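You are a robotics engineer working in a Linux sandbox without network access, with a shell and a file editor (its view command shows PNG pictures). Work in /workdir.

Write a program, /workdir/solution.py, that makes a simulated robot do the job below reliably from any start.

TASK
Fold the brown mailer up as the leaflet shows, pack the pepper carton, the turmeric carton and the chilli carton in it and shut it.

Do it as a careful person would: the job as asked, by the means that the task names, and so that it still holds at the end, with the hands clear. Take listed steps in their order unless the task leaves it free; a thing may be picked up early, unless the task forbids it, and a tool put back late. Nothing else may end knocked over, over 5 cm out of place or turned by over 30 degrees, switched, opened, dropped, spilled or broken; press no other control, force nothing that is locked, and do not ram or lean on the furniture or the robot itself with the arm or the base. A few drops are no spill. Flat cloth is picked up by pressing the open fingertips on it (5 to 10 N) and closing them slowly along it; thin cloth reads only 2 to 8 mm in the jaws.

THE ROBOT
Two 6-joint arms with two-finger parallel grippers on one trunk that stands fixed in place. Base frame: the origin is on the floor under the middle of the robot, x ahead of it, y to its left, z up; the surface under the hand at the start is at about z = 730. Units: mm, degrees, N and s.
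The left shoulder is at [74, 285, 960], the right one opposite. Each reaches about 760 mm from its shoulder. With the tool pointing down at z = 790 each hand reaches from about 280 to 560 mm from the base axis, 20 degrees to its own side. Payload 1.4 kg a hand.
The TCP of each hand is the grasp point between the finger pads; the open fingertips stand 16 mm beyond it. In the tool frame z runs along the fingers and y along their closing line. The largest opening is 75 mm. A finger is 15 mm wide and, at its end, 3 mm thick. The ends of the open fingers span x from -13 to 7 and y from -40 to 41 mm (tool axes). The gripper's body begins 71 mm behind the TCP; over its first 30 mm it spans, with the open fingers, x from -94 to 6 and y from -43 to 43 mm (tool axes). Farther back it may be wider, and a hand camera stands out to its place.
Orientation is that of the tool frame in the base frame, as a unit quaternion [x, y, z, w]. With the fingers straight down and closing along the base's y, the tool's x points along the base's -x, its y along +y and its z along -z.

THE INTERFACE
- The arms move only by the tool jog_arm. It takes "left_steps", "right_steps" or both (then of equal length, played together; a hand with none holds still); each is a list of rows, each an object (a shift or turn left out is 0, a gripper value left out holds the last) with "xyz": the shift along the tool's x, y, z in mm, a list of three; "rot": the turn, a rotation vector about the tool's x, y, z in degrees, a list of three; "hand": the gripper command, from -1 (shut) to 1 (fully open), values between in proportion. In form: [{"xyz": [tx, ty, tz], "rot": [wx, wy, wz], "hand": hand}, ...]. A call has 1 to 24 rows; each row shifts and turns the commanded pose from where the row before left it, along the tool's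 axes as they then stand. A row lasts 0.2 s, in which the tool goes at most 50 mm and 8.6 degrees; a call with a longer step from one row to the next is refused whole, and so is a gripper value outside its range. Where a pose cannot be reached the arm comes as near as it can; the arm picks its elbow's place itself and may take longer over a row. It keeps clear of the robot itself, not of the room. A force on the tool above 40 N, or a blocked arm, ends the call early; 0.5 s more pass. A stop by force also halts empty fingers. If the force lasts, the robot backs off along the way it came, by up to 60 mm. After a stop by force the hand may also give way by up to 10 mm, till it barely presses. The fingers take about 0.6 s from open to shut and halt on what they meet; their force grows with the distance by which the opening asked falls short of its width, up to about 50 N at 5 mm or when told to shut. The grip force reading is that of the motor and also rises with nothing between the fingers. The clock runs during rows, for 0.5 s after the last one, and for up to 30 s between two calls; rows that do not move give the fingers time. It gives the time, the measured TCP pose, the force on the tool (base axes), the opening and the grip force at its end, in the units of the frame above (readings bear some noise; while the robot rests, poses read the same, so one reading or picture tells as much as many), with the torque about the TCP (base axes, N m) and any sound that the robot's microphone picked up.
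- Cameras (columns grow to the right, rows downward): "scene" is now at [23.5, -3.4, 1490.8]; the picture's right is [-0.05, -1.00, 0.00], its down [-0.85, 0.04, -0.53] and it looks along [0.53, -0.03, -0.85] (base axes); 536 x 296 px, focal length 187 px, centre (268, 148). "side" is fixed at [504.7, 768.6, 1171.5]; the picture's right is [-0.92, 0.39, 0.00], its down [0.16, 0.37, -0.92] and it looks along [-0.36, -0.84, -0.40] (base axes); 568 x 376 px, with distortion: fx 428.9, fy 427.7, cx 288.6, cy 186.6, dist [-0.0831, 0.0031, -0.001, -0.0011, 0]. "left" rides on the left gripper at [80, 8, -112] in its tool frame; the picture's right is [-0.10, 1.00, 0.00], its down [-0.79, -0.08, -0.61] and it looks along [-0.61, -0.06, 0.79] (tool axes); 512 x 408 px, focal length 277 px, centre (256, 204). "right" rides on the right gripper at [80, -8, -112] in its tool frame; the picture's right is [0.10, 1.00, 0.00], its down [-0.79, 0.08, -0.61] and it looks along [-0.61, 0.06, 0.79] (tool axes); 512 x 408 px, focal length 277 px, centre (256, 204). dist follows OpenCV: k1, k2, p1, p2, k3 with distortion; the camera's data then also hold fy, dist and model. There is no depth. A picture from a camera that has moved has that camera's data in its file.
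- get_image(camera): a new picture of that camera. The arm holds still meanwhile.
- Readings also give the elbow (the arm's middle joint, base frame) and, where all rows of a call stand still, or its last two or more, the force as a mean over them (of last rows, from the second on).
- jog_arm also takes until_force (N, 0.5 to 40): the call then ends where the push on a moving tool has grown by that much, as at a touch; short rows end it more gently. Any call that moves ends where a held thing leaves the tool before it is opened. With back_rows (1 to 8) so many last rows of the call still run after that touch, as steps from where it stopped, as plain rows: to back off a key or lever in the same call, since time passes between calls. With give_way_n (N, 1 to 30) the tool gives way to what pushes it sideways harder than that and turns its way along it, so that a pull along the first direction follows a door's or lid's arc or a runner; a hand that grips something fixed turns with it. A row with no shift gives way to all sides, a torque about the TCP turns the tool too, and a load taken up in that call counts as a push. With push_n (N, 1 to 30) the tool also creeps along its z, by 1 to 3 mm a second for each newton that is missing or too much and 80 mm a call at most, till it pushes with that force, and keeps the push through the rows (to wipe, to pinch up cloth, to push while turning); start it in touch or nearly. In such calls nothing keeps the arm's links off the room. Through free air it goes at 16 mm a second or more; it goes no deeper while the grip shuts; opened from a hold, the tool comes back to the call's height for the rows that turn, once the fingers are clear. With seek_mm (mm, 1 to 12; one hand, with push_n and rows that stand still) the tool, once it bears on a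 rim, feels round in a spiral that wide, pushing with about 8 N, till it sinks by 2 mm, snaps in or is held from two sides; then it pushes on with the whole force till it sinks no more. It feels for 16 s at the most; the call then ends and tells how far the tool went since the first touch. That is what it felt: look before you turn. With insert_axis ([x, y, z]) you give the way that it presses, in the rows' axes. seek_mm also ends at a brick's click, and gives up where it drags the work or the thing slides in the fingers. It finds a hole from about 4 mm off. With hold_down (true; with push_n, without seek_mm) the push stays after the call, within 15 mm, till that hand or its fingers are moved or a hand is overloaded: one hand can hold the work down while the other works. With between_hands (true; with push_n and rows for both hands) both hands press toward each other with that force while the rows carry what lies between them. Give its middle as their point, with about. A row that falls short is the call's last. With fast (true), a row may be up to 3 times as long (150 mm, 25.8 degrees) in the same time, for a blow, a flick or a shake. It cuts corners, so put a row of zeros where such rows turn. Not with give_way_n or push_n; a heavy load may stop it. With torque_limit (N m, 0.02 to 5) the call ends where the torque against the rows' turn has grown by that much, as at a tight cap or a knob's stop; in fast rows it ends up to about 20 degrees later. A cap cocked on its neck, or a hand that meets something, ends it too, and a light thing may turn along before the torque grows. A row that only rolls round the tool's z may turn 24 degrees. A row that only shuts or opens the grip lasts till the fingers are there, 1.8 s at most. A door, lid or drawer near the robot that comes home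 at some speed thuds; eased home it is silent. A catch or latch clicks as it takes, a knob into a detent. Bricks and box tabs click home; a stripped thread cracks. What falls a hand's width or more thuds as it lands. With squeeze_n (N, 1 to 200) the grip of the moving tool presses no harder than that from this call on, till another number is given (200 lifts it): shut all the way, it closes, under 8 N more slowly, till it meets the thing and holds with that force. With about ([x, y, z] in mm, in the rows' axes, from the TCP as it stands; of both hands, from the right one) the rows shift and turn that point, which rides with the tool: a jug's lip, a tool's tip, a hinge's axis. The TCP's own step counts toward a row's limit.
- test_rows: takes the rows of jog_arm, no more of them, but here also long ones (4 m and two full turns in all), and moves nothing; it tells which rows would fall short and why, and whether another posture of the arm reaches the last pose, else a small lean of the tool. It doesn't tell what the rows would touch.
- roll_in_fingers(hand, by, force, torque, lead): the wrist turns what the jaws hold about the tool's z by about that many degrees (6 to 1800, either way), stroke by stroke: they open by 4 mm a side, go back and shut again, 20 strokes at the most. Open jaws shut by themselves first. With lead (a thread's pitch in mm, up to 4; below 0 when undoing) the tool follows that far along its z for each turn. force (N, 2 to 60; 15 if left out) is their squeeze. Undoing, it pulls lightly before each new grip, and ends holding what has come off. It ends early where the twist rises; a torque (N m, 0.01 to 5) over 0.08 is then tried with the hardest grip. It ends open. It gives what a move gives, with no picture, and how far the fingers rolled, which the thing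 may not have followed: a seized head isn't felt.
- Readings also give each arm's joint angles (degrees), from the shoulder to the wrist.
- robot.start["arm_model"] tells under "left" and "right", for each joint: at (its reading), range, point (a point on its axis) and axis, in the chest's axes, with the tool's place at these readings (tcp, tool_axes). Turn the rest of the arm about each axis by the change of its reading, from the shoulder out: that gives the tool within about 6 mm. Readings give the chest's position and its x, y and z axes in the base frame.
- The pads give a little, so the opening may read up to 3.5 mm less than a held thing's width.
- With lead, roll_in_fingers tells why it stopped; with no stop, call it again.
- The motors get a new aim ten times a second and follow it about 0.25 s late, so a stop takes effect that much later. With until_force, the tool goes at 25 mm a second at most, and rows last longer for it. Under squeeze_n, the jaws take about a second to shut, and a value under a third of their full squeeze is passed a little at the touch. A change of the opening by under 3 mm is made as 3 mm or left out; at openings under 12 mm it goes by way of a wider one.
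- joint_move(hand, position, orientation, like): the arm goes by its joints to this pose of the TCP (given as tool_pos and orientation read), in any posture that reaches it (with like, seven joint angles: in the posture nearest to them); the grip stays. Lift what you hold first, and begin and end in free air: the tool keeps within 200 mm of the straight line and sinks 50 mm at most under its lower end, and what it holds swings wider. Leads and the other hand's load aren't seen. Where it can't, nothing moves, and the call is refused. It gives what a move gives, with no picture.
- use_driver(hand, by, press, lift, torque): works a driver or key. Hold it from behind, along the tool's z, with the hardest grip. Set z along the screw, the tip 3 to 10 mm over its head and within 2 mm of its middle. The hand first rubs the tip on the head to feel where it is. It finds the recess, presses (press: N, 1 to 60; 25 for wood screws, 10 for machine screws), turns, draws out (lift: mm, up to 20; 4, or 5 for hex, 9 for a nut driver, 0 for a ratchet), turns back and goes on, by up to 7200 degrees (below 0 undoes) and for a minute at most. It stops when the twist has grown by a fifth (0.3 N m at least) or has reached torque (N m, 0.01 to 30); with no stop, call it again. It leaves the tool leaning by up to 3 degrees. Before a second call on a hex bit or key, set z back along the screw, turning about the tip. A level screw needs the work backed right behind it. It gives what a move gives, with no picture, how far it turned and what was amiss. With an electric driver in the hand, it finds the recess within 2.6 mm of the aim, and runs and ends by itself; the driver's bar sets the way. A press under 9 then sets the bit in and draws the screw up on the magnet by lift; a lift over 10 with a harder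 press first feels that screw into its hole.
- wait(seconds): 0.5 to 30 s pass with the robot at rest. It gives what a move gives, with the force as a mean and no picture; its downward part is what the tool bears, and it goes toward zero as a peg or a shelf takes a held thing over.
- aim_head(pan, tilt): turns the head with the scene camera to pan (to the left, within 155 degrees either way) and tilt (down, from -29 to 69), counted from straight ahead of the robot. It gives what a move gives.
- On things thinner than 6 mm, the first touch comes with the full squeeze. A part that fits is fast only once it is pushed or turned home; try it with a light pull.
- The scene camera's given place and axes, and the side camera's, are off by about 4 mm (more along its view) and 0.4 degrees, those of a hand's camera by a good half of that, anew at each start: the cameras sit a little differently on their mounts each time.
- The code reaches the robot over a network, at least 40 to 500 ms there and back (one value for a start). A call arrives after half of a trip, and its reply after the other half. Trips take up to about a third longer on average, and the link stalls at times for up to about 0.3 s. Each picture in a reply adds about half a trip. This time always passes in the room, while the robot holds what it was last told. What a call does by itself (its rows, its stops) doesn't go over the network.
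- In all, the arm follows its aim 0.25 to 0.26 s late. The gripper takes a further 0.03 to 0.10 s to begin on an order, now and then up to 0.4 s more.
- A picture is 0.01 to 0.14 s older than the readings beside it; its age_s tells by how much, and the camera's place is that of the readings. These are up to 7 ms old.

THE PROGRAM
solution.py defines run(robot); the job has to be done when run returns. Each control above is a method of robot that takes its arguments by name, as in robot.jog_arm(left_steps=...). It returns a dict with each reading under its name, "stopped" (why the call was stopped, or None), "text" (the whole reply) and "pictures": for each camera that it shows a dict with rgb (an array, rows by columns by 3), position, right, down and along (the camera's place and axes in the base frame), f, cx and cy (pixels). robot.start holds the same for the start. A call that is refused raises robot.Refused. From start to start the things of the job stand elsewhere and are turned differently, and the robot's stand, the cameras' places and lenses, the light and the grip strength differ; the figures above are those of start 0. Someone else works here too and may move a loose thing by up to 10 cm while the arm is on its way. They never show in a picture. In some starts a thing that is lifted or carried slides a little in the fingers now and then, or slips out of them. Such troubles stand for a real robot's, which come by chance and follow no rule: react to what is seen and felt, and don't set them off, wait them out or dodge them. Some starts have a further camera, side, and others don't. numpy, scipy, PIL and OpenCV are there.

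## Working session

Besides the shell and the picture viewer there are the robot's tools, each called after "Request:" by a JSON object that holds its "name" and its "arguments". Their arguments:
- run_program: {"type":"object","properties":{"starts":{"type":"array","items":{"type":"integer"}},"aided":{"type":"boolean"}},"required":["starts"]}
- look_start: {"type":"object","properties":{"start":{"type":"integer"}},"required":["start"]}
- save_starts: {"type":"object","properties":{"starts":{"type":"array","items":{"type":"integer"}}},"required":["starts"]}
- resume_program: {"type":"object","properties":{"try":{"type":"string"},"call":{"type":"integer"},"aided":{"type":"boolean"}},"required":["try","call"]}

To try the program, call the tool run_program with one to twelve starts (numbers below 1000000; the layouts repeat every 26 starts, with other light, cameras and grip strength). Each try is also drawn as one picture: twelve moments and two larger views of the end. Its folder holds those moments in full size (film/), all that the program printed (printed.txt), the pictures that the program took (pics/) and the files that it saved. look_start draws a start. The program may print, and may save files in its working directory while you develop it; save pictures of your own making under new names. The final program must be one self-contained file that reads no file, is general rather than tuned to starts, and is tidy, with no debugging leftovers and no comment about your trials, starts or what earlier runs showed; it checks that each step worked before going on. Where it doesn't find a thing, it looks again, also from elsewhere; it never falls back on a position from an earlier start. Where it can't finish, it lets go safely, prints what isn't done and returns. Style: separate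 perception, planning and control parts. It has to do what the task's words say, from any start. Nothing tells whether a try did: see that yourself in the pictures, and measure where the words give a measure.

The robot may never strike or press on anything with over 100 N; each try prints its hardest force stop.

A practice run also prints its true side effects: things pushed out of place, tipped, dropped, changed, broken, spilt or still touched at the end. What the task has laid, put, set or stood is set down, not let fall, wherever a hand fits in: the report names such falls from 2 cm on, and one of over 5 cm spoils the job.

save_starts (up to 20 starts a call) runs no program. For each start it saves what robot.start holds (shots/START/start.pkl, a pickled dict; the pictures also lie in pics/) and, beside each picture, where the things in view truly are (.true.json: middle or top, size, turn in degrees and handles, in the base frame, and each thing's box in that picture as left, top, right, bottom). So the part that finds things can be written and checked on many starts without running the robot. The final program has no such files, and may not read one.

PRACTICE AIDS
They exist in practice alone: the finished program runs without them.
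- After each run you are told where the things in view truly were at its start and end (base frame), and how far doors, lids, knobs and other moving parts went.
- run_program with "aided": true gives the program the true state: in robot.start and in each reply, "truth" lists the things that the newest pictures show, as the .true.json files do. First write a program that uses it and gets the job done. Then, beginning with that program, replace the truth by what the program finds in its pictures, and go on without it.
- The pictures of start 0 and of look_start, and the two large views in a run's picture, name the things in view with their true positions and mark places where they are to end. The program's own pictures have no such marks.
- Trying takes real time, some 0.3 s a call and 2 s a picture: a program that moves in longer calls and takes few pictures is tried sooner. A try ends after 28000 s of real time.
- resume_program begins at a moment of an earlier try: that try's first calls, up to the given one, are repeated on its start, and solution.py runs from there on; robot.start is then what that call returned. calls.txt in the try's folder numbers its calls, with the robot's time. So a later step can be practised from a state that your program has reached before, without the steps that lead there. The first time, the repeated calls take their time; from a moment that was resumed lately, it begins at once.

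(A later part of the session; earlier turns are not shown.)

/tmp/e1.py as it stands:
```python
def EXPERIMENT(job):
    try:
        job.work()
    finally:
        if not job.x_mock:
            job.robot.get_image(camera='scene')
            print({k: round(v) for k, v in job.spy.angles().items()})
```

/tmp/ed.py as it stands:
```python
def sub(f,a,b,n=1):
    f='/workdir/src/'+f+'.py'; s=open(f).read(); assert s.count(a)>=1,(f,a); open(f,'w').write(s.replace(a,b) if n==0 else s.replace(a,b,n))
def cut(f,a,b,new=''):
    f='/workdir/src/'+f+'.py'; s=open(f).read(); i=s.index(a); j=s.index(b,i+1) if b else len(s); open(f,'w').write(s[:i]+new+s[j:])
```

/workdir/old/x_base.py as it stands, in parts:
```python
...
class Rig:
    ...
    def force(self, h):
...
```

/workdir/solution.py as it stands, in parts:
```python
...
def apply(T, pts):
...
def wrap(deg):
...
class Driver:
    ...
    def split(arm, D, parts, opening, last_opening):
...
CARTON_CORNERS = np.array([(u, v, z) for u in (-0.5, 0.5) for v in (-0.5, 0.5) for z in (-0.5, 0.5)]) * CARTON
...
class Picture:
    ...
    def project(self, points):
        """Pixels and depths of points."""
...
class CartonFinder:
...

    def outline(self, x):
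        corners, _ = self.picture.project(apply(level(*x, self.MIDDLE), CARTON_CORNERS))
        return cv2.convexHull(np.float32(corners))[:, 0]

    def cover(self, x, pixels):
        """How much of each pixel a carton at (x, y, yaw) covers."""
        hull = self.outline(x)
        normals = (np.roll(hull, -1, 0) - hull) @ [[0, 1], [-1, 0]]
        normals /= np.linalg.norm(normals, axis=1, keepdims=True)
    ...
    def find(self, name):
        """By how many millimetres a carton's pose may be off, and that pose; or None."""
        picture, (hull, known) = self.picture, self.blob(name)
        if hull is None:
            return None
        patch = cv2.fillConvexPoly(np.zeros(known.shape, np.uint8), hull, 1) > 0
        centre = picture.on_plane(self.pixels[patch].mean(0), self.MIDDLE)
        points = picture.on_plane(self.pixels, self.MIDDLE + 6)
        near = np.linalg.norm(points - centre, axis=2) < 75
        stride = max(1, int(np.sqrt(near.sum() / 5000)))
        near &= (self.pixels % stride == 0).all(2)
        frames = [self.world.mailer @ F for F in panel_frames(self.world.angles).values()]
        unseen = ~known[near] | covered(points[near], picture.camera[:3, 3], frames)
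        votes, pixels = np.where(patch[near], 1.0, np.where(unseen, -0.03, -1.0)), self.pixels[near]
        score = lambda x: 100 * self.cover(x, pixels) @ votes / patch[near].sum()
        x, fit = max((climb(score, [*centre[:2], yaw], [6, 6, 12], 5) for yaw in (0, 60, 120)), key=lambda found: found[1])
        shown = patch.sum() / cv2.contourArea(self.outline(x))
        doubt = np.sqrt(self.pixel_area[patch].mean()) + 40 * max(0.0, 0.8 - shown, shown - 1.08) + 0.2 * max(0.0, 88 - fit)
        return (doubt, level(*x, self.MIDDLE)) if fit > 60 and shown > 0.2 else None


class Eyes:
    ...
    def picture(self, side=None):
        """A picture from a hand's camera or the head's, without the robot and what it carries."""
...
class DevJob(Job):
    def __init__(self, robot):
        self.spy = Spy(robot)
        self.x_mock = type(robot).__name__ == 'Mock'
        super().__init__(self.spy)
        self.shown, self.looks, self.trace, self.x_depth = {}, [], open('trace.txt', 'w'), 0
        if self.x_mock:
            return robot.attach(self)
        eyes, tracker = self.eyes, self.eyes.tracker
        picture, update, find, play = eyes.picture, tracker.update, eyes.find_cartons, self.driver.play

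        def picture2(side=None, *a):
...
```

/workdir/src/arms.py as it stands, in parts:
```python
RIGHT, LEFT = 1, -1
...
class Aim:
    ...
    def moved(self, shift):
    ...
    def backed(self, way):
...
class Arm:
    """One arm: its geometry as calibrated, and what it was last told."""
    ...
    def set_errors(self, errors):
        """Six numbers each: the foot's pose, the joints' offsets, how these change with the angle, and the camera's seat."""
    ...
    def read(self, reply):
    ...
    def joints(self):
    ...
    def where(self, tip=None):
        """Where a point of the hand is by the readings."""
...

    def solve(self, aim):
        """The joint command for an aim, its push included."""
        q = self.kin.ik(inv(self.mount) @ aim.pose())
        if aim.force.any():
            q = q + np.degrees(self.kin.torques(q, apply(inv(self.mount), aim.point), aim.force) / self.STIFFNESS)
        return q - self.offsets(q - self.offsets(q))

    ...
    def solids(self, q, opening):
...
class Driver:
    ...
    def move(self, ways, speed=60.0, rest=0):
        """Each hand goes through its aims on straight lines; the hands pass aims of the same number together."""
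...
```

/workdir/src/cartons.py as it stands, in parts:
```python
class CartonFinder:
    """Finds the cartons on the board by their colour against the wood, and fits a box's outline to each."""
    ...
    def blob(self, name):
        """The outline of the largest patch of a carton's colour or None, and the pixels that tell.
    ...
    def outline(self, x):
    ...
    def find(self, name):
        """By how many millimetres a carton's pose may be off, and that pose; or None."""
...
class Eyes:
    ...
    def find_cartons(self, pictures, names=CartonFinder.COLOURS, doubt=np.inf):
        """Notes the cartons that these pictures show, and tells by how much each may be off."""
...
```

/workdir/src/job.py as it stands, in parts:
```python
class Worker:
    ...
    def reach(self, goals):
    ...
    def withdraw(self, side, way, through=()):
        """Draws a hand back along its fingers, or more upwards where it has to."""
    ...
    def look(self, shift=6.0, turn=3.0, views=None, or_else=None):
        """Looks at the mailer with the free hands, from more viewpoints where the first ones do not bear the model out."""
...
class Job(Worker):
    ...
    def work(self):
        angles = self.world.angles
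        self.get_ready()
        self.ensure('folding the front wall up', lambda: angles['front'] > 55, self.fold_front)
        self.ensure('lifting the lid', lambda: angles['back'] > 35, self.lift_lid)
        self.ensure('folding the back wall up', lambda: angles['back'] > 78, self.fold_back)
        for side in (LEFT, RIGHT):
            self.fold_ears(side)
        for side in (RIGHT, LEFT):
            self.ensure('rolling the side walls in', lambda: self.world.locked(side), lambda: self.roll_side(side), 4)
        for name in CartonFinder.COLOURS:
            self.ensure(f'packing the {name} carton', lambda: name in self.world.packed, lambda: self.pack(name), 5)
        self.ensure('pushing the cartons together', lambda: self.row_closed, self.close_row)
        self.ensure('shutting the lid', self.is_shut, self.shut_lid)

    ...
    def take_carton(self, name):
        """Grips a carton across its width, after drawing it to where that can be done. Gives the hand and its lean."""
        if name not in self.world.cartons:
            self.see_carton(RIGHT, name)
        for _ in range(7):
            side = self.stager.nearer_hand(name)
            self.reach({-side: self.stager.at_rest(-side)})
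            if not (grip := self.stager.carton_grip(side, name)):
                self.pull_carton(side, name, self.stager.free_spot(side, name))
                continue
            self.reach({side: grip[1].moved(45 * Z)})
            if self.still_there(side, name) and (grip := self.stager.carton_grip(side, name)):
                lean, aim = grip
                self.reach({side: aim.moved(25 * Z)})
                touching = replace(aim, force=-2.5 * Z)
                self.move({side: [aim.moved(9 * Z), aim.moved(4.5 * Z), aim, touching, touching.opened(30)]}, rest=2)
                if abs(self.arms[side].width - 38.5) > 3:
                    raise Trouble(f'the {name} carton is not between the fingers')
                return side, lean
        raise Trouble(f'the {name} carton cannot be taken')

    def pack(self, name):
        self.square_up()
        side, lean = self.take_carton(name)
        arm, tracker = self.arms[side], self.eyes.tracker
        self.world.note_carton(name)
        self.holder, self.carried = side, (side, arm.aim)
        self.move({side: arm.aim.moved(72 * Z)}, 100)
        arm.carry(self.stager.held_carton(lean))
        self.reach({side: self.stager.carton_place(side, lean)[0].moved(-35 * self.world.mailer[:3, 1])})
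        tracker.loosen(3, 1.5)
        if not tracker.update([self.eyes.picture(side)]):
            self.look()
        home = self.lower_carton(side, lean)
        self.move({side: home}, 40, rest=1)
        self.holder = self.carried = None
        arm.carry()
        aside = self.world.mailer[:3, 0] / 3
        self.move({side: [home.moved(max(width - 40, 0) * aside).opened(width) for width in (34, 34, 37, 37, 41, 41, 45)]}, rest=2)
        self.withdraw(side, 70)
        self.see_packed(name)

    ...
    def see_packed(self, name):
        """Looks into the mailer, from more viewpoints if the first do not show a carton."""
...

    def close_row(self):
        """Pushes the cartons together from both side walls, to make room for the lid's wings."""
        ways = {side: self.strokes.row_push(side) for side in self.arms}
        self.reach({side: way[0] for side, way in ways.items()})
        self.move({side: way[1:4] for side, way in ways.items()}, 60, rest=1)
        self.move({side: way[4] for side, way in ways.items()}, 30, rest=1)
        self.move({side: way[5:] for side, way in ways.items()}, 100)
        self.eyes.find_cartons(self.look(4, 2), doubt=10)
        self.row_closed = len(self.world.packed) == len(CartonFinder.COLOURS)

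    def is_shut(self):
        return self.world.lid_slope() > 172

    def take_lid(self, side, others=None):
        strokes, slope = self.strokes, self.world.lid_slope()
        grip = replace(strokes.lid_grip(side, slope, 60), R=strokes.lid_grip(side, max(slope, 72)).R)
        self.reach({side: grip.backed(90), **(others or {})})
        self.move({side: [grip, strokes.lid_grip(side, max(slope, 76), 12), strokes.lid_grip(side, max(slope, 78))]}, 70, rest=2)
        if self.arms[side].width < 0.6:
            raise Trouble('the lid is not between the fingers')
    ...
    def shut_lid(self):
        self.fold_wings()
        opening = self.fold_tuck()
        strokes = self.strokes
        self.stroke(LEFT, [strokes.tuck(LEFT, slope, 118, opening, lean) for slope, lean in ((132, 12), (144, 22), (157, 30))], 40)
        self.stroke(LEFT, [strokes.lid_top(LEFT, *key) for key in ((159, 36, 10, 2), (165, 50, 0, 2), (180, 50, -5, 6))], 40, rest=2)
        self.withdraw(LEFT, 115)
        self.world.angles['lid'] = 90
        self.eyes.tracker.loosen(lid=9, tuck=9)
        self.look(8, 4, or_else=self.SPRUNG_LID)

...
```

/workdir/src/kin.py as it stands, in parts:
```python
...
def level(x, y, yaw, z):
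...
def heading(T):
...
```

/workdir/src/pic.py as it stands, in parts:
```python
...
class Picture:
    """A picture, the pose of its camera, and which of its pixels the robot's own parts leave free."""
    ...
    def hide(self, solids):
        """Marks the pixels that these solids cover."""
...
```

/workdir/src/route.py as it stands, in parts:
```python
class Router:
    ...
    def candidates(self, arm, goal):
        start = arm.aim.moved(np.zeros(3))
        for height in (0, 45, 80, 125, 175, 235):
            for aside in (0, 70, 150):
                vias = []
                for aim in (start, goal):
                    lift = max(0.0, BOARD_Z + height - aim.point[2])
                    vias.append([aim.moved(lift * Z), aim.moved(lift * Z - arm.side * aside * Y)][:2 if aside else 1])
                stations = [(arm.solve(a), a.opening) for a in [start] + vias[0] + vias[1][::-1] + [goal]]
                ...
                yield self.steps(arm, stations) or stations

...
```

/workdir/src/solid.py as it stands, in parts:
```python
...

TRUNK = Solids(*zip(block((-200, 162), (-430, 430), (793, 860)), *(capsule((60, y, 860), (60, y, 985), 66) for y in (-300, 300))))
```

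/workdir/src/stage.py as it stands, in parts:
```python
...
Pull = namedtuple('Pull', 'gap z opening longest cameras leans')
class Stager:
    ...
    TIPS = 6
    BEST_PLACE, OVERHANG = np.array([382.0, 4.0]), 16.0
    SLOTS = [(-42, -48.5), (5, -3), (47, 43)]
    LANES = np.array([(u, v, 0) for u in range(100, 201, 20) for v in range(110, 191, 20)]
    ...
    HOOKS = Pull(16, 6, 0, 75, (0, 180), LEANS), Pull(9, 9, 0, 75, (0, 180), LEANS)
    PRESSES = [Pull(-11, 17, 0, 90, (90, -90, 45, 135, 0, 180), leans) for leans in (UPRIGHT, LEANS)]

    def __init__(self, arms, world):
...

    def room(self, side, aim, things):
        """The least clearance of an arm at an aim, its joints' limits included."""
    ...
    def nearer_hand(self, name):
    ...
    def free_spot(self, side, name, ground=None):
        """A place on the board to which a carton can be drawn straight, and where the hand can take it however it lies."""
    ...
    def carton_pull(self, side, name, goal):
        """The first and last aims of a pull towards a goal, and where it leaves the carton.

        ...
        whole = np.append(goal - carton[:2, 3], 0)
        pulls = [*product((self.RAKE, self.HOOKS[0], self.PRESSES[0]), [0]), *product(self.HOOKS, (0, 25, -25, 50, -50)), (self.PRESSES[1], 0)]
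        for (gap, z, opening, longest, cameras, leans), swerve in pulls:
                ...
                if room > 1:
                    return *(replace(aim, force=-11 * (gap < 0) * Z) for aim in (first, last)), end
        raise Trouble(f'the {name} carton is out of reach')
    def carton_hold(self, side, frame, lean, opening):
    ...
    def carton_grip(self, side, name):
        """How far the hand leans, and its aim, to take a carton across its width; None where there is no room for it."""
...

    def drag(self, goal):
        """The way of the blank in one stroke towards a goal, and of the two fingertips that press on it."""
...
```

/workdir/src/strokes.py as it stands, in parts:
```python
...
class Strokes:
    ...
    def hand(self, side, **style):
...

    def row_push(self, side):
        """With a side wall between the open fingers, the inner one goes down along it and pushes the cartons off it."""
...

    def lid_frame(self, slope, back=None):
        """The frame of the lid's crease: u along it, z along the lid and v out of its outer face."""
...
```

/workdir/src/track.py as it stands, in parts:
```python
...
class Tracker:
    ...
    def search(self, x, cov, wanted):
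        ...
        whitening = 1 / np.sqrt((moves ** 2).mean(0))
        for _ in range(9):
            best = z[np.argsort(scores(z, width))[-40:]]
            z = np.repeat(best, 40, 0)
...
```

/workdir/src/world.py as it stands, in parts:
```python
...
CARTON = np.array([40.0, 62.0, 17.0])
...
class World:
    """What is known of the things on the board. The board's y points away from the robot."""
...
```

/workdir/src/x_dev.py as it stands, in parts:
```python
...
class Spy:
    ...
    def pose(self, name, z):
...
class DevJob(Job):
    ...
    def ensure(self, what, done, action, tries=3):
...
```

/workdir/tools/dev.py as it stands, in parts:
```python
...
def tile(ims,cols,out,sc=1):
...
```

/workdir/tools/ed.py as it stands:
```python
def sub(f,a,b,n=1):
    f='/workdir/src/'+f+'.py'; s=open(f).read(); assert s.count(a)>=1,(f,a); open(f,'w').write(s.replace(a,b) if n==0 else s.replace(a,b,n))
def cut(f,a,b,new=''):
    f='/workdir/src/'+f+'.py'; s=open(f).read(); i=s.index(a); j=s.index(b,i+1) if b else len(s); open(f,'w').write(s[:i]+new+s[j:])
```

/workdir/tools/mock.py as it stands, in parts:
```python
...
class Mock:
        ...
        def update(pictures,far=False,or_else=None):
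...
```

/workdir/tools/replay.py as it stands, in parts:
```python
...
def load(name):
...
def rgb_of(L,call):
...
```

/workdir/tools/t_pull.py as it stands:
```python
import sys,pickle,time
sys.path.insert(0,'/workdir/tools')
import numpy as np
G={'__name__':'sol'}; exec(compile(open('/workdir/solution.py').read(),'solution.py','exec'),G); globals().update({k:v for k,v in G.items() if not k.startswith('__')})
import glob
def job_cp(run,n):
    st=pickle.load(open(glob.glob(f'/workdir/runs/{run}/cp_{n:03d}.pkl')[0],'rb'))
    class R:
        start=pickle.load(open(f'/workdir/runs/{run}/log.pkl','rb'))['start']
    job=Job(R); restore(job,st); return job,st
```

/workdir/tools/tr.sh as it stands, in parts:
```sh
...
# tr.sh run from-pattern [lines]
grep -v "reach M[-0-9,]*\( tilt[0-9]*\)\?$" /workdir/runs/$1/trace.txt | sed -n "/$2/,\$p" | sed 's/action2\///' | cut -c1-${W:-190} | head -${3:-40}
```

```bash
cd /workdir; for s in 57 58 59 62 72 74 54 70 60 66; do echo == $s; grep -A40 "== shutting the lid" runs/053_start$s/trace.txt | grep "fold_tuck\|shut_lid" | grep -v reach | tail -7 | sed 's/shut_lid\///; s/action2\///; s/^#[0-9]* [0-9]*s //; s/M[-0-9,]* //; s/fold_tuck//; s/|l.*F/F/; s/|r.*//' | tr '\n' ';' ; echo; grep "cartons" runs/053_start$s/trace.txt | tail -1 | grep -o "BOX\[[^]]*\]" | tr '\n' ' '; echo; done
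```

```text
== 57
 tuck=122 F[-2  3  0] w31; tuck=128 F[-2  3  1] w26; tuck=138 F[ 1 -0 -0] w21; F[-1  5  2] w21;/release_lid wingR=158 ;shut_lid lid=75 tuck=133 wingR=155 F[ 0 -1  4] w21;shut_lid lid=90 tuck=90 wingR=103 F[ 0 -2  2] w50;
BOX[-46.7   6.5   3.  750. ] BOX[ -5.4  11.3  -1.  750. ] BOX[ 42.5   8.8  -4.  750. ] 
== 58
 tuck=120 F[-1  3  2] w30; tuck=128 F[-0  3  2] w26; tuck=136 F[-1  4  1] w22; F[0 5 0] w22;/release_lid wingR=156 ;shut_lid lid=73 tuck=131 wingR=152 F[ 2 -1  4] w22;shut_lid lid=89 tuck=91 wingR=103 F[ 1 -2  3] w50;
BOX[-42.2  13.    2.  750. ] BOX[ -2.1  13.2   2.  750. ] BOX[ 43.6   7.    0.  750. ] 
== 59
 tuck=129 F[-2  4  1] w24; tuck=136 F[-1  5  1] w21; tuck=144 F[-2  5  0] w17; F[ 1  1 -1] w17;/release_lid wingR=163 ;shut_lid lid=70 wingR=161 tuck=140 F[ 1 -1  6] w18;shut_lid lid=89 wingR=103 tuck=90 F[ 1 -2  2] w50;
BOX[-40.4   9.8   2.  750. ] BOX[ -1.4   8.1   1.  750. ] BOX[ 45.6   6.8   0.  750. ] 
== 62
 tuck=127 F[ 0 -1 -0] w26; tuck=139 F[-2  3  1] w20; tuck=145 F[-1  4  1] w18; F[-1  5 -0] w18;/release_lid wingR=164 ;shut_lid tuck=141 wingR=162 lid=70 F[ 1 -1  5] w18;shut_lid tuck=90 wingR=103 lid=89 F[ 1 -1  3] w50;
BOX[-44.5  10.3   2.  750. ] BOX[ -2.6   7.1  -1.  750. ] BOX[ 40.4   5.9  -2.  750. ] 
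== 72
 lid=28 F[-0  1  1] w34; tuck=120 F[-1  3  2] w30; tuck=129 F[-1  2  1] w25; F[ 2 -1  0] w25;/release_lid tuck=127 wingR=147 ;shut_lid lid=70 tuck=122 wingR=137 F[1 0 3] w25;shut_lid lid=88 tuck=91 wingR=103 F[ 0 -1  2] w50;
BOX[-40.   11.2   1.  750. ] BOX[  0.5  14.    1.  750. ] BOX[ 45.    7.3   0.  750. ] 
== 74
 tuck=114 F[0 0 1] w31; tuck=125 F[-1  3  1] w26; tuck=134 F[-1  4  0] w21; F[-2  5  3] w21;/release_lid wingR=154 ;shut_lid lid=71 wingR=149 tuck=128 F[1 1 2] w21;shut_lid lid=87 wingR=103 tuck=92 F[ 0 -3  2] w50;
BOX[-40.4   8.3  -1.  750. ] BOX[ -0.9  10.2  -1.  750. ] BOX[ 45.4   1.3  -3.  750. ] 
== 54
 tuck=120 F[-1  2  2] w30; tuck=128 F[-0  3  2] w26; tuck=136 F[-1  5  1] w22; F[-1  5 -1] w22;/release_lid wingR=156 ;shut_lid lid=72 wingR=152 tuck=131 F[1 1 2] w22;shut_lid lid=90 wingR=103 tuck=90 F[ 1 -2  2] w50;
BOX[-45.5  10.4   1.  750. ] BOX[ -4.7   6.3   0.  750. ] BOX[ 39.5   8.9  -3.  750. ] 
== 70
 tuck=131 F[-2  3  1] w26; tuck=138 F[ 0 -0 -0] w23; tuck=148 F[-2  5 -1] w17; F[-2  5 -0] w17;/release_lid lid=24 wingR=166 ;shut_lid lid=66 F[ 2 -2  8] w18;shut_lid lid=90 wingR=103 tuck=90 F[ 1 -2  3] w50;
BOX[-38.5   7.1   3.  750. ] BOX[  0.4  13.    3.  750. ] BOX[ 44.8   5.3  -1.  750. ] 
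== 60
 lid=28 tuck=122 F[ 1 -4  3] w44; tuck=120 F[-1  2  2] w34; tuck=122 F[-1  3  0] w30; F[-2  3  1] w30;/release_lid wingR=135 ;shut_lid lid=70 wingR=110 tuck=115 F[1 1 4] w30;shut_lid lid=90 wingR=103 tuck=90 F[ 1 -3  2] w50;
BOX[-42.5   7.7  -1.  750. ] BOX[ -4.1  10.4  -1.  750. ] BOX[ 45.5   4.   -1.  750. ] 
== 66
 F[-2  3  1] w30; tuck=128 F[-2  4  0] w26; tuck=139 F[-3  4 -0] w21; tuck=137 F[-2  6  1] w21;/release_lid wingR=157 ;shut_lid lid=72 tuck=133 wingR=154 F[ 0 -1  2] w21;shut_lid lid=89 tuck=90 wingR=103 F[ 1 -2  2] w50;
BOX[-40.5  -5.2   0.  750. ] BOX[ -0.4   9.    0.  750. ] BOX[ 44.5   4.9   0.  750. ] 
```

```bash
cd /workdir/tools; cat > /tmp/p.py <<'E'
from ed import *
cut('strokes',"    def row_push(self, side):","    def lid_frame(",'''    def row_finger(self, side, u, z, opening=44, push=0):
        """The inner finger's pad, with a side wall between the open fingers."""
        return self.hand(side, camera=-90, lean=(0, -32), opening=opening, tip=(0, opening / 2, 16))(u, 1, z, force=(push, 0, 0))

    def row_squeeze(self, side, z):
        """The inner finger pushes the cartons off a side wall till the outer one meets it, and lets go. The right wing needs more room."""
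        opening = 21 + 3 * side
        away = self.row_finger(side, 91 - opening, z + 13, 36)
        return self.row_finger(side, 85.5 - opening, z, opening, -4), [self.row_finger(side, 89 - opening, z, 36), away, away.backed(65)]

''')
cut('job',"    def close_row(self):","    def is_shut(",'''    def close_row(self):
        """Pushes the cartons together from both side walls, to make room for the lid's wings.

        A finger that lands on a carton drags it off the wall instead, and has to come again."""
        finger, heights = self.strokes.row_finger, dict.fromkeys(self.arms, 23)
        self.reach({side: finger(side, 68, 32).backed(55) for side in self.arms})
        self.move({side: [finger(side, 68, 32), finger(side, 80, 28)] for side in self.arms})
        for _ in range(3):
            heights = {side: z if self.arms[side].bears_down() else z - 4 for side, z in heights.items()}
            self.move({side: finger(side, 80, z, push=3) for side, z in heights.items()}, 40, rest=1)
        landed = any(arm.bears_down() for arm in self.arms.values())
        ways = {side: self.strokes.row_squeeze(side, z) for side, z in heights.items()}
        self.move({side: squeeze for side, (squeeze, _) in ways.items()}, 30, rest=2)
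        span = np.linalg.norm(self.arms[LEFT].where() - self.arms[RIGHT].where())
        self.move({side: away for side, (_, away) in ways.items()}, 80)
        self.eyes.find_cartons(self.look(4, 2), doubt=10)
        self.row_closed = not landed and span < 3 * CARTON[0] + 24 and len(self.world.packed) == len(CartonFinder.COLOURS)

''')
sub('arms',"""    def solve(self, aim):""",'''    def bears_down(self):
        return self.force[2] > 8

    def solve(self, aim):''')
sub('job',"""        self.withdraw(side, 70)
        self.see_packed(name)""","""        if len(self.world.packed) == 1:
            self.move({side: [arm.aim.backed(26), *self.stager.carton_shove(side)]}, 50)
        self.withdraw(side, 70)
        self.see_packed(name)""")
sub('stage',"SLOTS = [(-42, -48.5), (5, -3), (47, 43)]","SLOTS = [(-42, -47), (9, 9), (48, 46)]")
sub('stage',"""    def drag(self, goal):""",'''    def carton_shove(self, side):
        """The way of the shut fingers that push the second carton up to the first, to make room for the third."""
        shut = lambda u, z: self.carton_hold(side, self.world.mailer @ pose(p=[u, 10, z]), 32, 0)
        return [shut(43, 34), shut(43, 15), shut(16, 15), shut(16, 15), shut(23, 16)]

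    def drag(self, goal):''')
sub('stage',"PRESSES = [Pull(-11, 17, 0, 90, (90, -90, 45, 135, 0, 180), leans) for leans in (UPRIGHT, LEANS)]",
 "PRESSES = [Pull(-inside, 17, 0, 90, (90, -90, 45, 135, 0, 180), leans) for leans, inside in product((UPRIGHT, LEANS), (19, 12))]")
sub('stage',"pulls = [*product((self.RAKE, self.HOOKS[0], self.PRESSES[0]), [0]), *product(self.HOOKS, (0, 25, -25, 50, -50)), (self.PRESSES[1], 0)]",
 "pulls = [*product((self.RAKE, self.HOOKS[0], self.PRESSES[0]), [0]), *product(self.HOOKS, (0, 25, -25, 50, -50)), *product(self.PRESSES[1:], [0])]")
sub('stage',"force=-11 * (gap < 0) * Z","force=-15 * (gap < 0) * Z")
sub('job',"for _ in range(7):\n            side = self.stager.nearer_hand","for _ in range(9):\n            side = self.stager.nearer_hand")
sub('solid',"(793, 860)","(783, 860)")
sub('route',"""                    vias.append([aim.moved(lift * Z), aim.moved(lift * Z - arm.side * aside * Y)][:2 if aside else 1])""",
"""                    over = aim.moved(lift * Z + np.clip(260 - aim.point[0], 0, lift) * X)
                    vias.append([over, over.moved(-arm.side * aside * Y)][:2 if aside else 1])""")
sub('job',"""self.ensure('pushing the cartons together', lambda: self.row_closed, self.close_row)""","""self.ensure('pushing the cartons together', lambda: self.row_closed, self.close_row, 4)""")
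E
python3 /tmp/p.py; cd ..; EXP=/tmp/e1.py tools/mk.sh dev; cat > /tmp/t.py <<'E'
from t_pull import *
import time
job,st=job_cp('053_start62',222)
for p in [(217,132.5,-130),(184,120,-130),(179,186,135),(200,186,135),(204,92,-156),(170,60,20),(229,222,46),(175,300,90),(190,-200,10)]:
    job.world.cartons['pepper']=level(*p,748.5); side=job.stager.nearer_hand('pepper')
    t=time.process_time()
    g=job.stager.carton_grip(side,'pepper')
    try:
        f,l,e=job.stager.carton_pull(side,'pepper',job.stager.free_spot(side,'pepper')); print(p,g and g[0],f.point,f.R[:,2].round(2),f.R[:,0].round(2),f.force,e,'%.1fs'%(time.process_time()-t))
    except Trouble as x: print(p,g and g[0],x,'%.1fs'%(time.process_time()-t))
E
tools/py /tmp/t.py; sed -n 1,200p tools/mock.py | grep -n "force" 
```

```text
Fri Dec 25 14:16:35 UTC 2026
(217, 132.5, -130) None [223.  134.2 757. ] [-0.2 -0.1 -1. ] [-0.9 -0.3  0.2] [ -0.  -0. -15.] [303.6 156.9] 1.0s
(184, 120, -130) None [190.  121.8 757. ] [-0.4 -0.3 -0.8] [-0.8 -0.2  0.5] [ -0.  -0. -15.] [270.2 146. ] 1.1s
(179, 186, 135) None [191.7 186.3 757. ] [-0.1 -0.  -1. ] [-1.  -0.   0.1] [ -0.  -0. -15.] [269.  188.1] 1.0s
(200, 186, 135) None [212.8 186.3 757. ] [-0.2 -0.  -1. ] [-1.  -0.   0.2] [ -0.  -0. -15.] [290.  188.4] 1.0s
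(204, 92, -156) None [205.   92.6 757. ] [-0.2 -0.1 -1. ] [-0.9 -0.5  0.2] [ -0.  -0. -15.] [283.4 134.4] 0.8s
(170, 60, 20) None the pepper carton is out of reach 15.9s
(229, 222, 46) None [176.7 222.9 746. ] [-0.6  0.  -0.8] [-0. -1.  0.] [0. 0. 0.] [304.  220.8] 0.4s
(175, 300, 90) None [187.7 297.8 757. ] [-0.5  0.3 -0.8] [-0.9  0.1  0.5] [ -0.  -0. -15.] [263.7 284.8] 1.0s
(190, -200, 10) None [ 191.9 -200.2  757. ] [-0.1  0.  -1. ] [-1.   0.1  0.1] [ -0.  -0. -15.] [ 279.5 -209.6] 0.9s
90:            r[h+'_contact_force']=[0,0,4.]; r[h+'_grasp_force']=3*(s.w[h]<27); r[h+'_gripper_width']=38.2 if abs(s.w[h]-30)<.1 and any(f.name in ('take_carton','pack') for f in traceback.extract_stack()) else max(s.w[h],1.2)
```

```bash
cd /workdir; cat tools/replay.py | head -60; cat src/pic.py | sed -n 1,75p
```

```text
# offline replay of the looks of a dev run
from lib import *
class FakeRobot:
    def __init__(s,start): s.start=start
def load(name):
    d=glob.glob(f'/workdir/runs/{name}')[0]; L=pickle.load(open(d+'/log.pkl','rb')); L['dir']=d
    L['files']=sorted(glob.glob(d+'/pics/*.png')); return L
def rgb_of(L,call):
    cam=L['log'][call]['args']['camera']; pos=np.array(L['log'][call]['reply']['shot']['position'])
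    calls=[k for k,e in enumerate(L['log']) if e['call']=='get_image' and e['args']['camera']==cam]
    files=[f for f in L['files'] if f.endswith('_'+cam+'.png')]
    f=files[len(files)-len(calls)+calls.index(call)]
    return cv2.imread(f)[...,::-1].copy(),f
def setup(L,k):
    look=L['looks'][k]; st=look['state']; world=World(); world.__dict__.update(pickle.loads(pickle.dumps(st['world'])))
    arms={s:Arm(s,L['start']) for s in (RIGHT,LEFT)}
    for s,(command,aim,opening,errors,reading,width) in st['arms'].items():
        a=arms[s]; a.set_errors(errors); a.command,a.aim,a.sent_opening,a.reading,a.width=command,Aim(**aim),opening,reading,width
    tr=Tracker(arms,world); tr.cov=st['cov'].copy(); tr.fits=dict(st['fits']); pics=[]
    for call,side,readings in look['pictures']:
        for s,(r,w) in readings.items(): arms[s].reading,arms[s].width=r,w
        rgb,f=rgb_of(L,call); shot=dict(L['log'][call]['reply']['shot'],rgb=rgb)
        p=Picture(shot,arms.get(side)); p.hide(TRUNK); p.shot=shot; p.file=f
        for o in arms.values(): p.hide(o.solids(o.joints(),o.width))
        pics.append(p)
    return tr,world,pics,look
def show(tr,pics,name='r',cols=2):
    ims=[]
    for p in pics:
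        seen=[s for s in tr.sightings if s.picture is p]
        ims.append(draw(p.shot,seen[0],p,f'{tr.share:.2f}') if seen else p.shot['rgb'])
    tile(ims,cols,name)


STEP_SCALE = np.array([0.05, 0.012, 0.04])


def blur(image, sigma):
    return cv2.GaussianBlur(image.astype(np.float32), (0, 0), sigma)


class Picture:
    """A picture, the pose of its camera, and which of its pixels the robot's own parts leave free."""

    def __init__(self, shot, arm=None):
        U, _, Vt = np.linalg.svd(np.column_stack([shot['right'], shot['down'], shot['along']]))
        self.camera, self.arm = pose(U @ Vt, shot['position']), arm
        if arm:
            self.joints, self.opening = arm.joints(), arm.width
            self.follow_arm(np.zeros(6))
        self.f, self.centre = shot['f'], np.array([shot['cx'], shot['cy']]) - 0.5
        self.logs = np.log(blur(shot['rgb'], 0.7) + 8)
        self.tones = self.logs @ np.float32([[1 / 3, 1 / 3, 1 / 3], [1, -1.45, 0.45], [1, 0, -1]]).T
        self.free = np.ones(self.logs.shape[:2], np.float32)

    def follow_arm(self, wobble):
        """Places a hand's camera by the arm's present calibration."""
        self.tool = self.arm.pose_at(self.joints) @ nudge(np.zeros(3), wobble)
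        self.camera = self.tool @ self.arm.eye

    def project(self, points):
        """Pixels and depths of points."""
        local = apply(inv(self.camera), points)
        depth = np.maximum(local[..., 2], 1.0)
        return local[..., :2] / depth[..., None] * self.f + self.centre, depth

    def on_plane(self, pixels, z):
        rays = (pixels - self.centre) / self.f @ self.camera[:3, :2].T + self.camera[:3, 2]
        return self.camera[:3, 3] + rays * (z - self.camera[2, 3]) / np.minimum(rays[..., 2:], -1e-3)

    @staticmethod
    def sample(image, pixels):
        grid = pixels.reshape(len(pixels), -1, 2).astype(np.float32)
        return cv2.remap(image, grid, None, cv2.INTER_LINEAR).reshape(pixels.shape[:-1] + image.shape[2:])

    def edge_maps(self):
        """For twelve directions, how surely an edge across that direction passes near each pixel."""
        slopes = np.array([cv2.Sobel(blur(self.tones, 0.8), -1, *order) / 3 / STEP_SCALE for order in ((1, 0), (0, 1))])
        free, maps = cv2.erode(self.free, np.ones((7, 7)), borderValue=0), []
        for angle in np.arange(12) * np.pi / 12:
            c, s = np.cos(angle), np.sin(angle)
            across, along = (np.linalg.norm(a * slopes[0] + b * slopes[1], axis=2) for a, b in ((c, s), (-s, c)))
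            edge = blur(cv2.dilate(np.tanh(np.maximum(across - 2 * along - 0.3, 0)) * free, np.ones((3, 3))), 1.5)
            maps.append((edge - blur(edge, 12)) * free)
        return np.dstack(maps)

    def hide(self, solids):
        """Marks the pixels that these solids cover."""
        points, radii = solids.beads()
        pixels, depth = self.project(points)
        for k in range(len(solids.radii)):
            own = (solids.owner == k) & (depth > radii + 20)
            if own.any():
                ring = np.array([(np.cos(a), np.sin(a)) for a in np.arange(8) * np.pi / 4])
                rim = pixels[own, None] + ((radii[own] + 2) * self.f / depth[own] + 2)[:, None, None] * ring
                cv2.fillConvexPoly(self.free, cv2.convexHull(np.clip(rim, -3e3, 3e3).reshape(-1, 2).astype(np.int32)), 0.0)


class TopView:
    """A picture laid out on the board's plane, where flat things are found by their pattern."""
    STEP = 3.0
    AREA = np.array([[-100.0, -750.0], [1200.0, 750.0]])

    def __init__(self, picture, z):
        self.picture, self.z = picture, z
        x, y = np.meshgrid(*[np.arange(lo, hi, self.STEP) for lo, hi in self.AREA.T])
        self.points = np.dstack([x, y, np.full_like(x, z)])
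```

```bash
cd /workdir; cat > /tmp/t.py <<'E'
from replay import *
ims=[]
for run,cp,n in (('053_start76',188,196),('053_start66',281,284),('053_start65',187,190),('053_start62',234,237),('053_start66',187,190),('053_start76',188,193)):
    L=load(run); st=pickle.load(open(f'/workdir/runs/{run}/cp_{cp:03d}.pkl','rb'))
    world=World(); world.__dict__.update(st['world']); arm=Arm(LEFT,L['start']); arm.set_errors(st['arms'][LEFT][3])
    r=next(L['log'][k]['reply'] for k in range(n-1,0,-1) if L['log'][k]['call']=='jog_arm'); arm.read(r)
    rgb,f=rgb_of(L,n-1); shot=dict(L['log'][n-1]['reply']['shot'],rgb=rgb); p=Picture(shot,arm); p.hide(TRUNK); p.hide(arm.solids(arm.joints(),arm.width))
    F=CartonFinder(p,world); res=F.find('pepper'); t=[t for t in L['log'][n-1]['reply']['truth'] if t['name']=='pepper carton'][0]
    im=(rgb*(0.6+0.4*p.free[...,None])).astype(np.uint8).copy()
    cv2.polylines(im,[np.int32(F.outline([*res[1][:2,3],heading(res[1])]))],True,(255,0,0),1)
    cv2.polylines(im,[np.int32(F.outline([*t['centre'][:2],t['yaw']]))],True,(0,255,255),1)
    cv2.polylines(im,[F.blob('pepper')[0]],True,(255,255,0),1)
    print(run,n,res[0].round(1),res[1][:2,3]-t['centre'][:2],'q',arm.joints().round(),'dist',np.linalg.norm(p.camera[:3,3]-res[1][:3,3]).round()); ims.append(im)
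tile(ims,3,'c')
E
tools/py /tmp/t.py; ls v | head -0
```

```text
053_start76 196 1.9 [ 3.7 12.8] q [ 35.  15. 133.  35. 122.  97.] dist 189.0
053_start66 284 1.7 [ 8.8 13.5] q [ 30.  25. 118.  43. 120.  97.] dist 191.0
053_start65 190 0.7 [ -0.8 -28.9] q [ 27.  44. 112.  60.  35. -52.] dist 187.0
053_start62 237 4.9 [-14.6 -23.3] q [ 26.  48. 108.  71.  45. -69.] dist 172.0
053_start66 190 1.7 [ -9.7 -14.2] q [  13.   10.  140.   45.   59. -113.] dist 231.0
053_start76 193 1.1 [-2.9 -1.4] q [ 20. -19. 138.  45.  90.  -1.] dist 296.0
```

View /workdir/v/c.png

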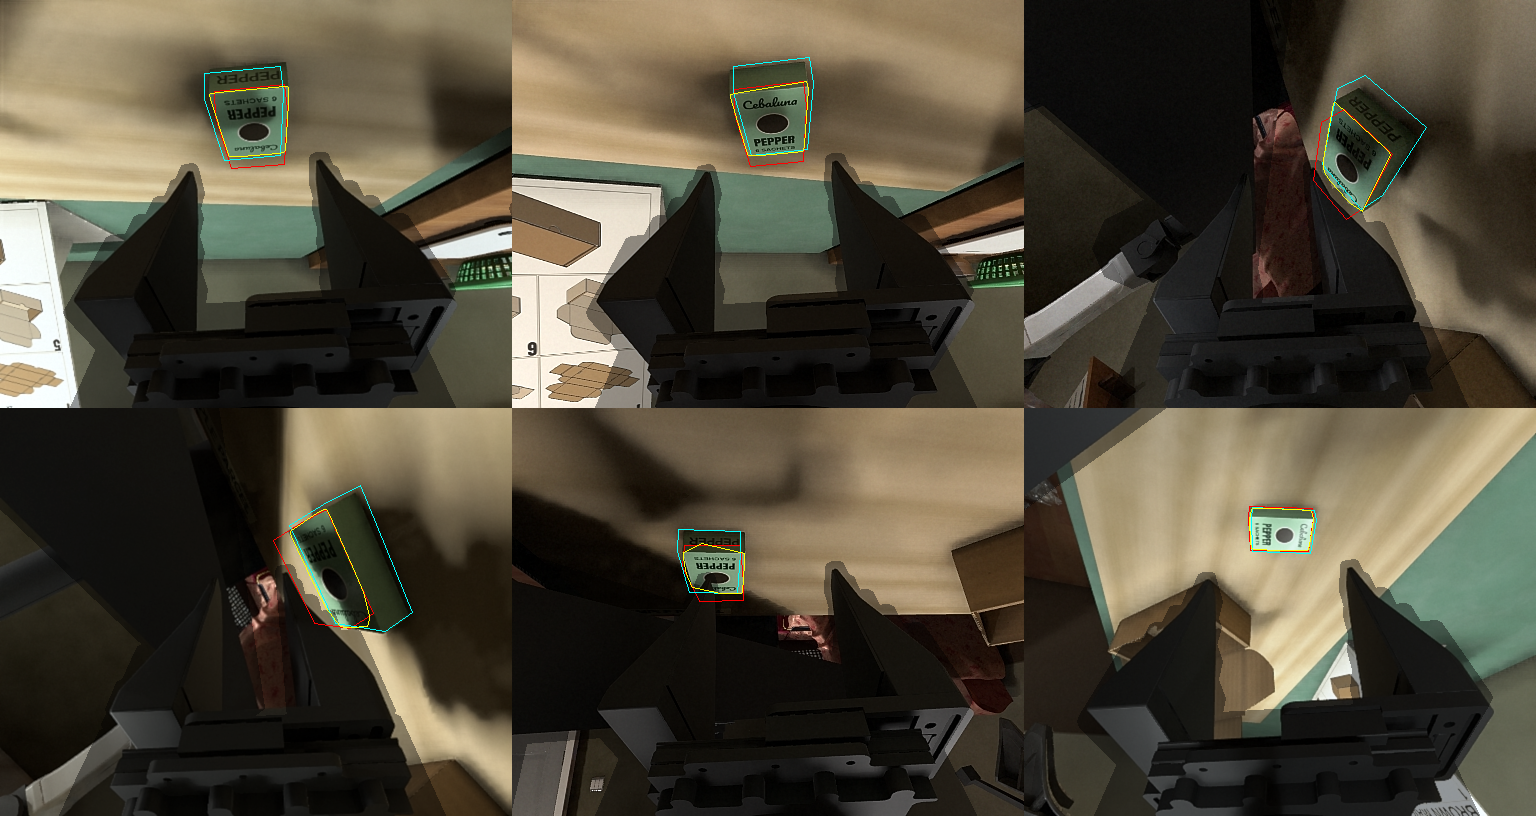

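```bash
cd /workdir; cp solution.py /tmp/sol_old.py; cd tools; cat > /tmp/p.py <<'E'
from ed import *
sub('cartons',"""    def outline(self, x):
        corners, _ = self.picture.project(apply(level(*x, self.MIDDLE), CARTON_CORNERS))
        return cv2.convexHull(np.float32(corners))[:, 0]

    def cover(self, x, pixels):
        \"\"\"How much of each pixel a carton at (x, y, yaw) covers.\"\"\"
        hull = self.outline(x)
""","""    def outlines(self, x):
        \"\"\"Those of a whole carton at (x, y, yaw) and of its top.\"\"\"
        corners, _ = self.picture.project(apply(level(*x, self.MIDDLE), CARTON_CORNERS))
        return [cv2.convexHull(np.float32(some))[:, 0] for some in (corners, corners[1::2])]

    @staticmethod
    def cover(hull, pixels):
        \"\"\"How much of each pixel an outline covers.\"\"\"
""")
sub('cartons',"""        score = lambda x: 100 * self.cover(x, pixels) @ votes / patch[near].sum()
""","""        weights = np.maximum(votes, -0.1), np.minimum(votes + 0.1, 0)
        score = lambda x: 100 * sum(self.cover(hull, pixels) @ w for hull, w in zip(self.outlines(x), weights)) / patch[near].sum()
""")
sub('cartons',"""        shown = patch.sum() / cv2.contourArea(self.outline(x))
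        doubt = np.sqrt(self.pixel_area[patch].mean()) + 40 * max(0.0, 0.8 - shown, shown - 1.08) + 0.2 * max(0.0, 88 - fit)
        return (doubt, level(*x, self.MIDDLE)) if fit > 60 and shown > 0.2 else None""",
"""        of_whole, of_top = (patch.sum() / cv2.contourArea(hull) for hull in self.outlines(x))
        doubt = np.sqrt(self.pixel_area[patch].mean()) + 40 * max(0.0, 0.9 - of_top, of_whole - 1.08) + 0.2 * max(0.0, 88 - fit)
        return (doubt, level(*x, self.MIDDLE)) if fit > 60 and of_whole > 0.2 else None""")
sub('cartons','''"""By how many millimetres a carton's pose may be off, and that pose; or None."""''','''"""By how many millimetres a carton's pose may be off, and that pose; or None. Its sides may lose their colour in the shade."""''')
E
python3 /tmp/p.py; cd ..; EXP=/tmp/e1.py tools/mk.sh dev; cat > tools/t_cart2.py <<'E'
from replay import *
import sys,re
O={'__name__':'old'}; exec(compile(open('/tmp/sol_old.py').read(),'old','exec'),O)
rows=[]
for run in sys.argv[2:]:
    L=load(run); calls=sorted({int(l.split()[0][1:]) for l in open(L['dir']+'/trace.txt') if ' cartons ' in l})
    for n in calls:
        if L['log'][n-1]['call']!='get_image': continue
        later=[k for k,l in enumerate(L['looks']) if l['pictures'][0][0]>=n]
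        if not later: continue
        prev=max(later[0]-1,0); st=L['looks'][later[0]]['state']
        world=World(); world.__dict__.update(pickle.loads(pickle.dumps(st['world'])))
        arms={s:Arm(s,L['start']) for s in (RIGHT,LEFT)}
        r=next(L['log'][k]['reply'] for k in range(n-1,-1,-1) if L['log'][k]['call']=='jog_arm')
        for s,a in arms.items(): a.set_errors(st['arms'][s][3]); a.read(r)
        cam=L['log'][n-1]['args']['camera']; rgb,f=rgb_of(L,n-1); shot=dict(L['log'][n-1]['reply']['shot'],rgb=rgb)
        p=Picture(shot,arms.get({'left':LEFT,'right':RIGHT}.get(cam))); p.hide(TRUNK)
        for a in arms.values(): p.hide(a.solids(a.joints(),a.width))
        Fs=[C(p,world) for C in (O['CartonFinder'],CartonFinder)]
        for t in L['log'][n-1]['reply']['truth']:
            if t['name'].endswith('carton'):
                res=[F.find(t['name'].split()[0]) for F in Fs]
                rows.append((run,n,t['name'][:3],t['centre'][2]>749,*[(99,99,99,99) if x is None else (x[0],*(x[1][:2,3]-t['centre'][:2]),wrap(2*(heading(x[1])-t['yaw']))/2) for x in res]))
pickle.dump(rows,open(sys.argv[1],'wb'))
E
(tools/py tools/t_cart2.py /tmp/r1.pkl 053_start{57,58,59,62,72,74} &  tools/py tools/t_cart2.py /tmp/r2.pkl 053_start{54,76,70,60,65,66}; wait) 2>&1 | tail; cat > /tmp/t.py <<'E'
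import pickle,numpy as np
np.set_printoptions(suppress=True,precision=1)
R=pickle.load(open('/tmp/r1.pkl','rb'))+pickle.load(open('/tmp/r2.pkl','rb'))
for box in (False,True):
  for k,nm in ((4,'old'),(5,'new')):
    A=np.array([r[k] for r in R if r[3]==box]); e=np.hypot(A[:,1],A[:,2])
    for lo,hi in ((0,3),(3,6),(6,10),(10,98)):
        m=(A[:,0]>=lo)&(A[:,0]<hi)
        if m.any(): print('box' if box else 'board',nm,lo,hi,m.sum(),'err',np.percentile(e[m],[50,90,100]),'yaw',np.percentile(abs(A[m,3]),[50,90,100]))
for r in R:
    if r[5][0]<6 and np.hypot(*r[5][1:3])>11: print(r[:4],np.array(r[4]),np.array(r[5]))
E
python3 /tmp/t.py
```

```text
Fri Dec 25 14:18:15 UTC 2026
board old 0 3 132 err [ 5.1 11.2 28.9] yaw [0.5 1.7 6. ]
board old 3 6 11 err [11.  27.5 34.7] yaw [ 3.   7.  16.5]
board old 6 10 6 err [11.4 19.6 20.6] yaw [2.5 6.  8. ]
board old 10 98 29 err [ 17.5 405.4 493. ] yaw [ 3.5 86.  88.8]
board new 0 3 147 err [  5.5  12.1 204.8] yaw [ 0.5  2.  71.5]
board new 3 6 11 err [ 15.9 491.  491.7] yaw [ 5. 68. 74.]
board new 6 10 2 err [166.8 298.2 331.1] yaw [1.5 1.9 2. ]
board new 10 98 19 err [  9.  383.1 478.8] yaw [ 7.5 85.4 88. ]
box old 0 3 63 err [ 7.5 13.  21.2] yaw [2.  4.9 8. ]
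box old 3 6 15 err [ 9.1 15.2 17.1] yaw [0.8 2.7 5. ]
box old 6 10 18 err [ 7.4 14.7 15.3] yaw [0.5 1.1 4. ]
box old 10 98 14 err [12.4 16.8 69.7] yaw [ 0.8 61.6 89. ]
box new 0 3 89 err [ 6.1 11.5 15.9] yaw [1.2 2.8 3.8]
box new 3 6 7 err [ 8.1 15.3 16.4] yaw [0.5 1.4 2. ]
box new 6 10 11 err [  8.1  15.3 550.5] yaw [ 0.5  4.  30. ]
box new 10 98 4 err [14.3 53.3 68.9] yaw [44.  88.5 89. ]
('053_start58', 13, 'tur', False) [17.8 -0.3  9.8 -1. ] [ 2.2 -2.6 12.   2. ]
('053_start58', 24, 'tur', False) [ 4.2  3.4 10.5 -7. ] [ 3.6  2.2 15.8  5. ]
('053_start58', 30, 'tur', False) [ 2.6 -6.5 14.  -3.8] [ 2.6 -7.2 15.9  0. ]
('053_start58', 227, 'chi', False) [ 16.4 171.9 135.7  13. ] [  1.7 159.1 128.9  43. ]
('053_start58', 234, 'chi', False) [ 4.6 -3.5 15.8  4. ] [ 3.5 -6.2 19.9  2.5]
('053_start58', 256, 'chi', False) [  6.1 -17.4  -6.7  -8. ] [  3.9 -17.4  -9.    1. ]
('053_start59', 11, 'tur', False) [13.1 -0.3 10.2 -1. ] [  2.  -12.3  13.6 -71.5]
('053_start59', 211, 'pep', False) [  0.8 -10.2   3.9   0.5] [  0.8 -10.2   4.3   0.5]
('053_start62', 237, 'pep', False) [  4.9 -14.6 -23.3   1. ] [  1.   -3.3 -10.6 -17. ]
('053_start72', 208, 'chi', False) [18.6  0.5  8.  30.5] [  6. -10.   5.  50.]
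('053_start74', 19, 'tur', False) [ 2.8 -4.  10.   4.5] [ 2.8 -4.  10.7  3. ]
('053_start74', 198, 'chi', False) [  4.9 -20.8  27.8  16.5] [  3.2 -23.   30.8   4.5]
('053_start70', 19, 'tur', False) [  7.4   9.2 -18.4  -2. ] [  2.9   7.7 -16.2  -5. ]
('053_start60', 13, 'chi', False) [ 2.3  5.8 10.  -6. ] [ 2.3  3.5 13.   0. ]
('053_start60', 19, 'tur', False) [10.8  1.  19.1 -3.5] [ 2.9 -4.3 23.6  7. ]
('053_start60', 19, 'chi', False) [17.1 -0.3 18.   0. ] [  2.8   4.2  24.8 -21. ]
('053_start60', 212, 'pep', True) [10.  13.7  2.3 -1. ] [ 5.2 13.7  2.3 -1. ]
('053_start60', 215, 'tur', False) [ 0.7 13.7  2.1  0.2] [ 0.7 13.3  2.1  1. ]
('053_start60', 221, 'tur', False) [ 0.7 16.8  3.7  2. ] [ 0.7 16.4  3.4  2. ]
('053_start60', 221, 'chi', False) [ 4.1 15.6  4.7  0.8] [ 2.1 15.6  4.7  0.8]
('053_start60', 224, 'tur', False) [ 0.6 13.4  3.3  0.5] [ 0.6 13.   3.7  2. ]
('053_start60', 224, 'chi', False) [16.3 14.1  2.7 -0.8] [ 2.7 14.5  2.7 -0.8]
('053_start60', 230, 'tur', False) [ 0.7 12.   5.8  0. ] [ 0.7 11.6  5.8  0. ]
('053_start60', 233, 'tur', False) [ 0.7 11.5  3.   0. ] [ 0.7 11.9  1.5  0. ]
('053_start60', 247, 'pep', True) [ 9.7 14.5  2.1  0.5] [ 4.6 14.5  2.1  0.5]
('053_start60', 247, 'tur', True) [ 1.3 15.7  1.4 -2.2] [ 1.3 15.4  1.8 -2.2]
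('053_start60', 250, 'chi', False) [ 0.7 11.8  1.4 -0.8] [ 0.7 11.4  1.7  0. ]
('053_start60', 264, 'tur', True) [ 1.3 14.9 -0.  -1. ] [ 1.3 14.2  0.7 -1. ]
('053_start60', 271, 'pep', True) [ 2.7 19.2  3.6  0.5] [ 1.2 15.5  3.6  0.5]
('053_start60', 271, 'tur', True) [ 2.2 17.3 -3.8 -5.5] [ 1.3 14.7 -0.  -2.5]
('053_start60', 271, 'chi', True) [ 4.1 16.7 -3.7 -1. ] [ 3.8 16.  -3.7  2. ]
('053_start65', 190, 'pep', False) [  0.7  -0.8 -28.9   1.5] [  0.7   3.3 -18.8   2.2]
('053_start65', 213, 'pep', True) [ 7.2 11.3 -9.4  0.5] [ 1.7  5.7 -9.4  0.5]
('053_start65', 230, 'tur', True) [ 1.3  8.6 -8.6  0. ] [ 1.3  8.6 -8.3  0. ]
('053_start65', 247, 'tur', True) [ 1.3  8.8 -9.2 -1.5] [ 1.3  8.8 -8.9 -1.5]
('053_start65', 247, 'chi', True) [  1.4   7.7 -10.5  -3.5] [  1.4   7.7 -10.1  -2. ]
('053_start65', 254, 'tur', True) [ 1.3 13.3 -9.7 -3. ] [ 1.3  8.8 -9.7 -1.5]
('053_start65', 254, 'chi', True) [  2.3  13.  -16.8  -5. ] [  1.4   9.2 -12.3  -2. ]
('053_start66', 195, 'chi', False) [  16.1 -402.3  282.7   86. ] [   4.  -394.8  293.2   74. ]
('053_start66', 215, 'chi', False) [  15.8 -402.8  284.2   83. ] [   5.3 -395.7  290.6   68. ]
('053_start66', 324, 'tur', True) [ 1.3 11.6 -3.4 -1.5] [ 1.3 10.9 -3.1  0. ]
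('053_start66', 341, 'tur', True) [ 1.3 11.  -5.3  2. ] [ 1.3 10.6 -4.1 -1. ]
```

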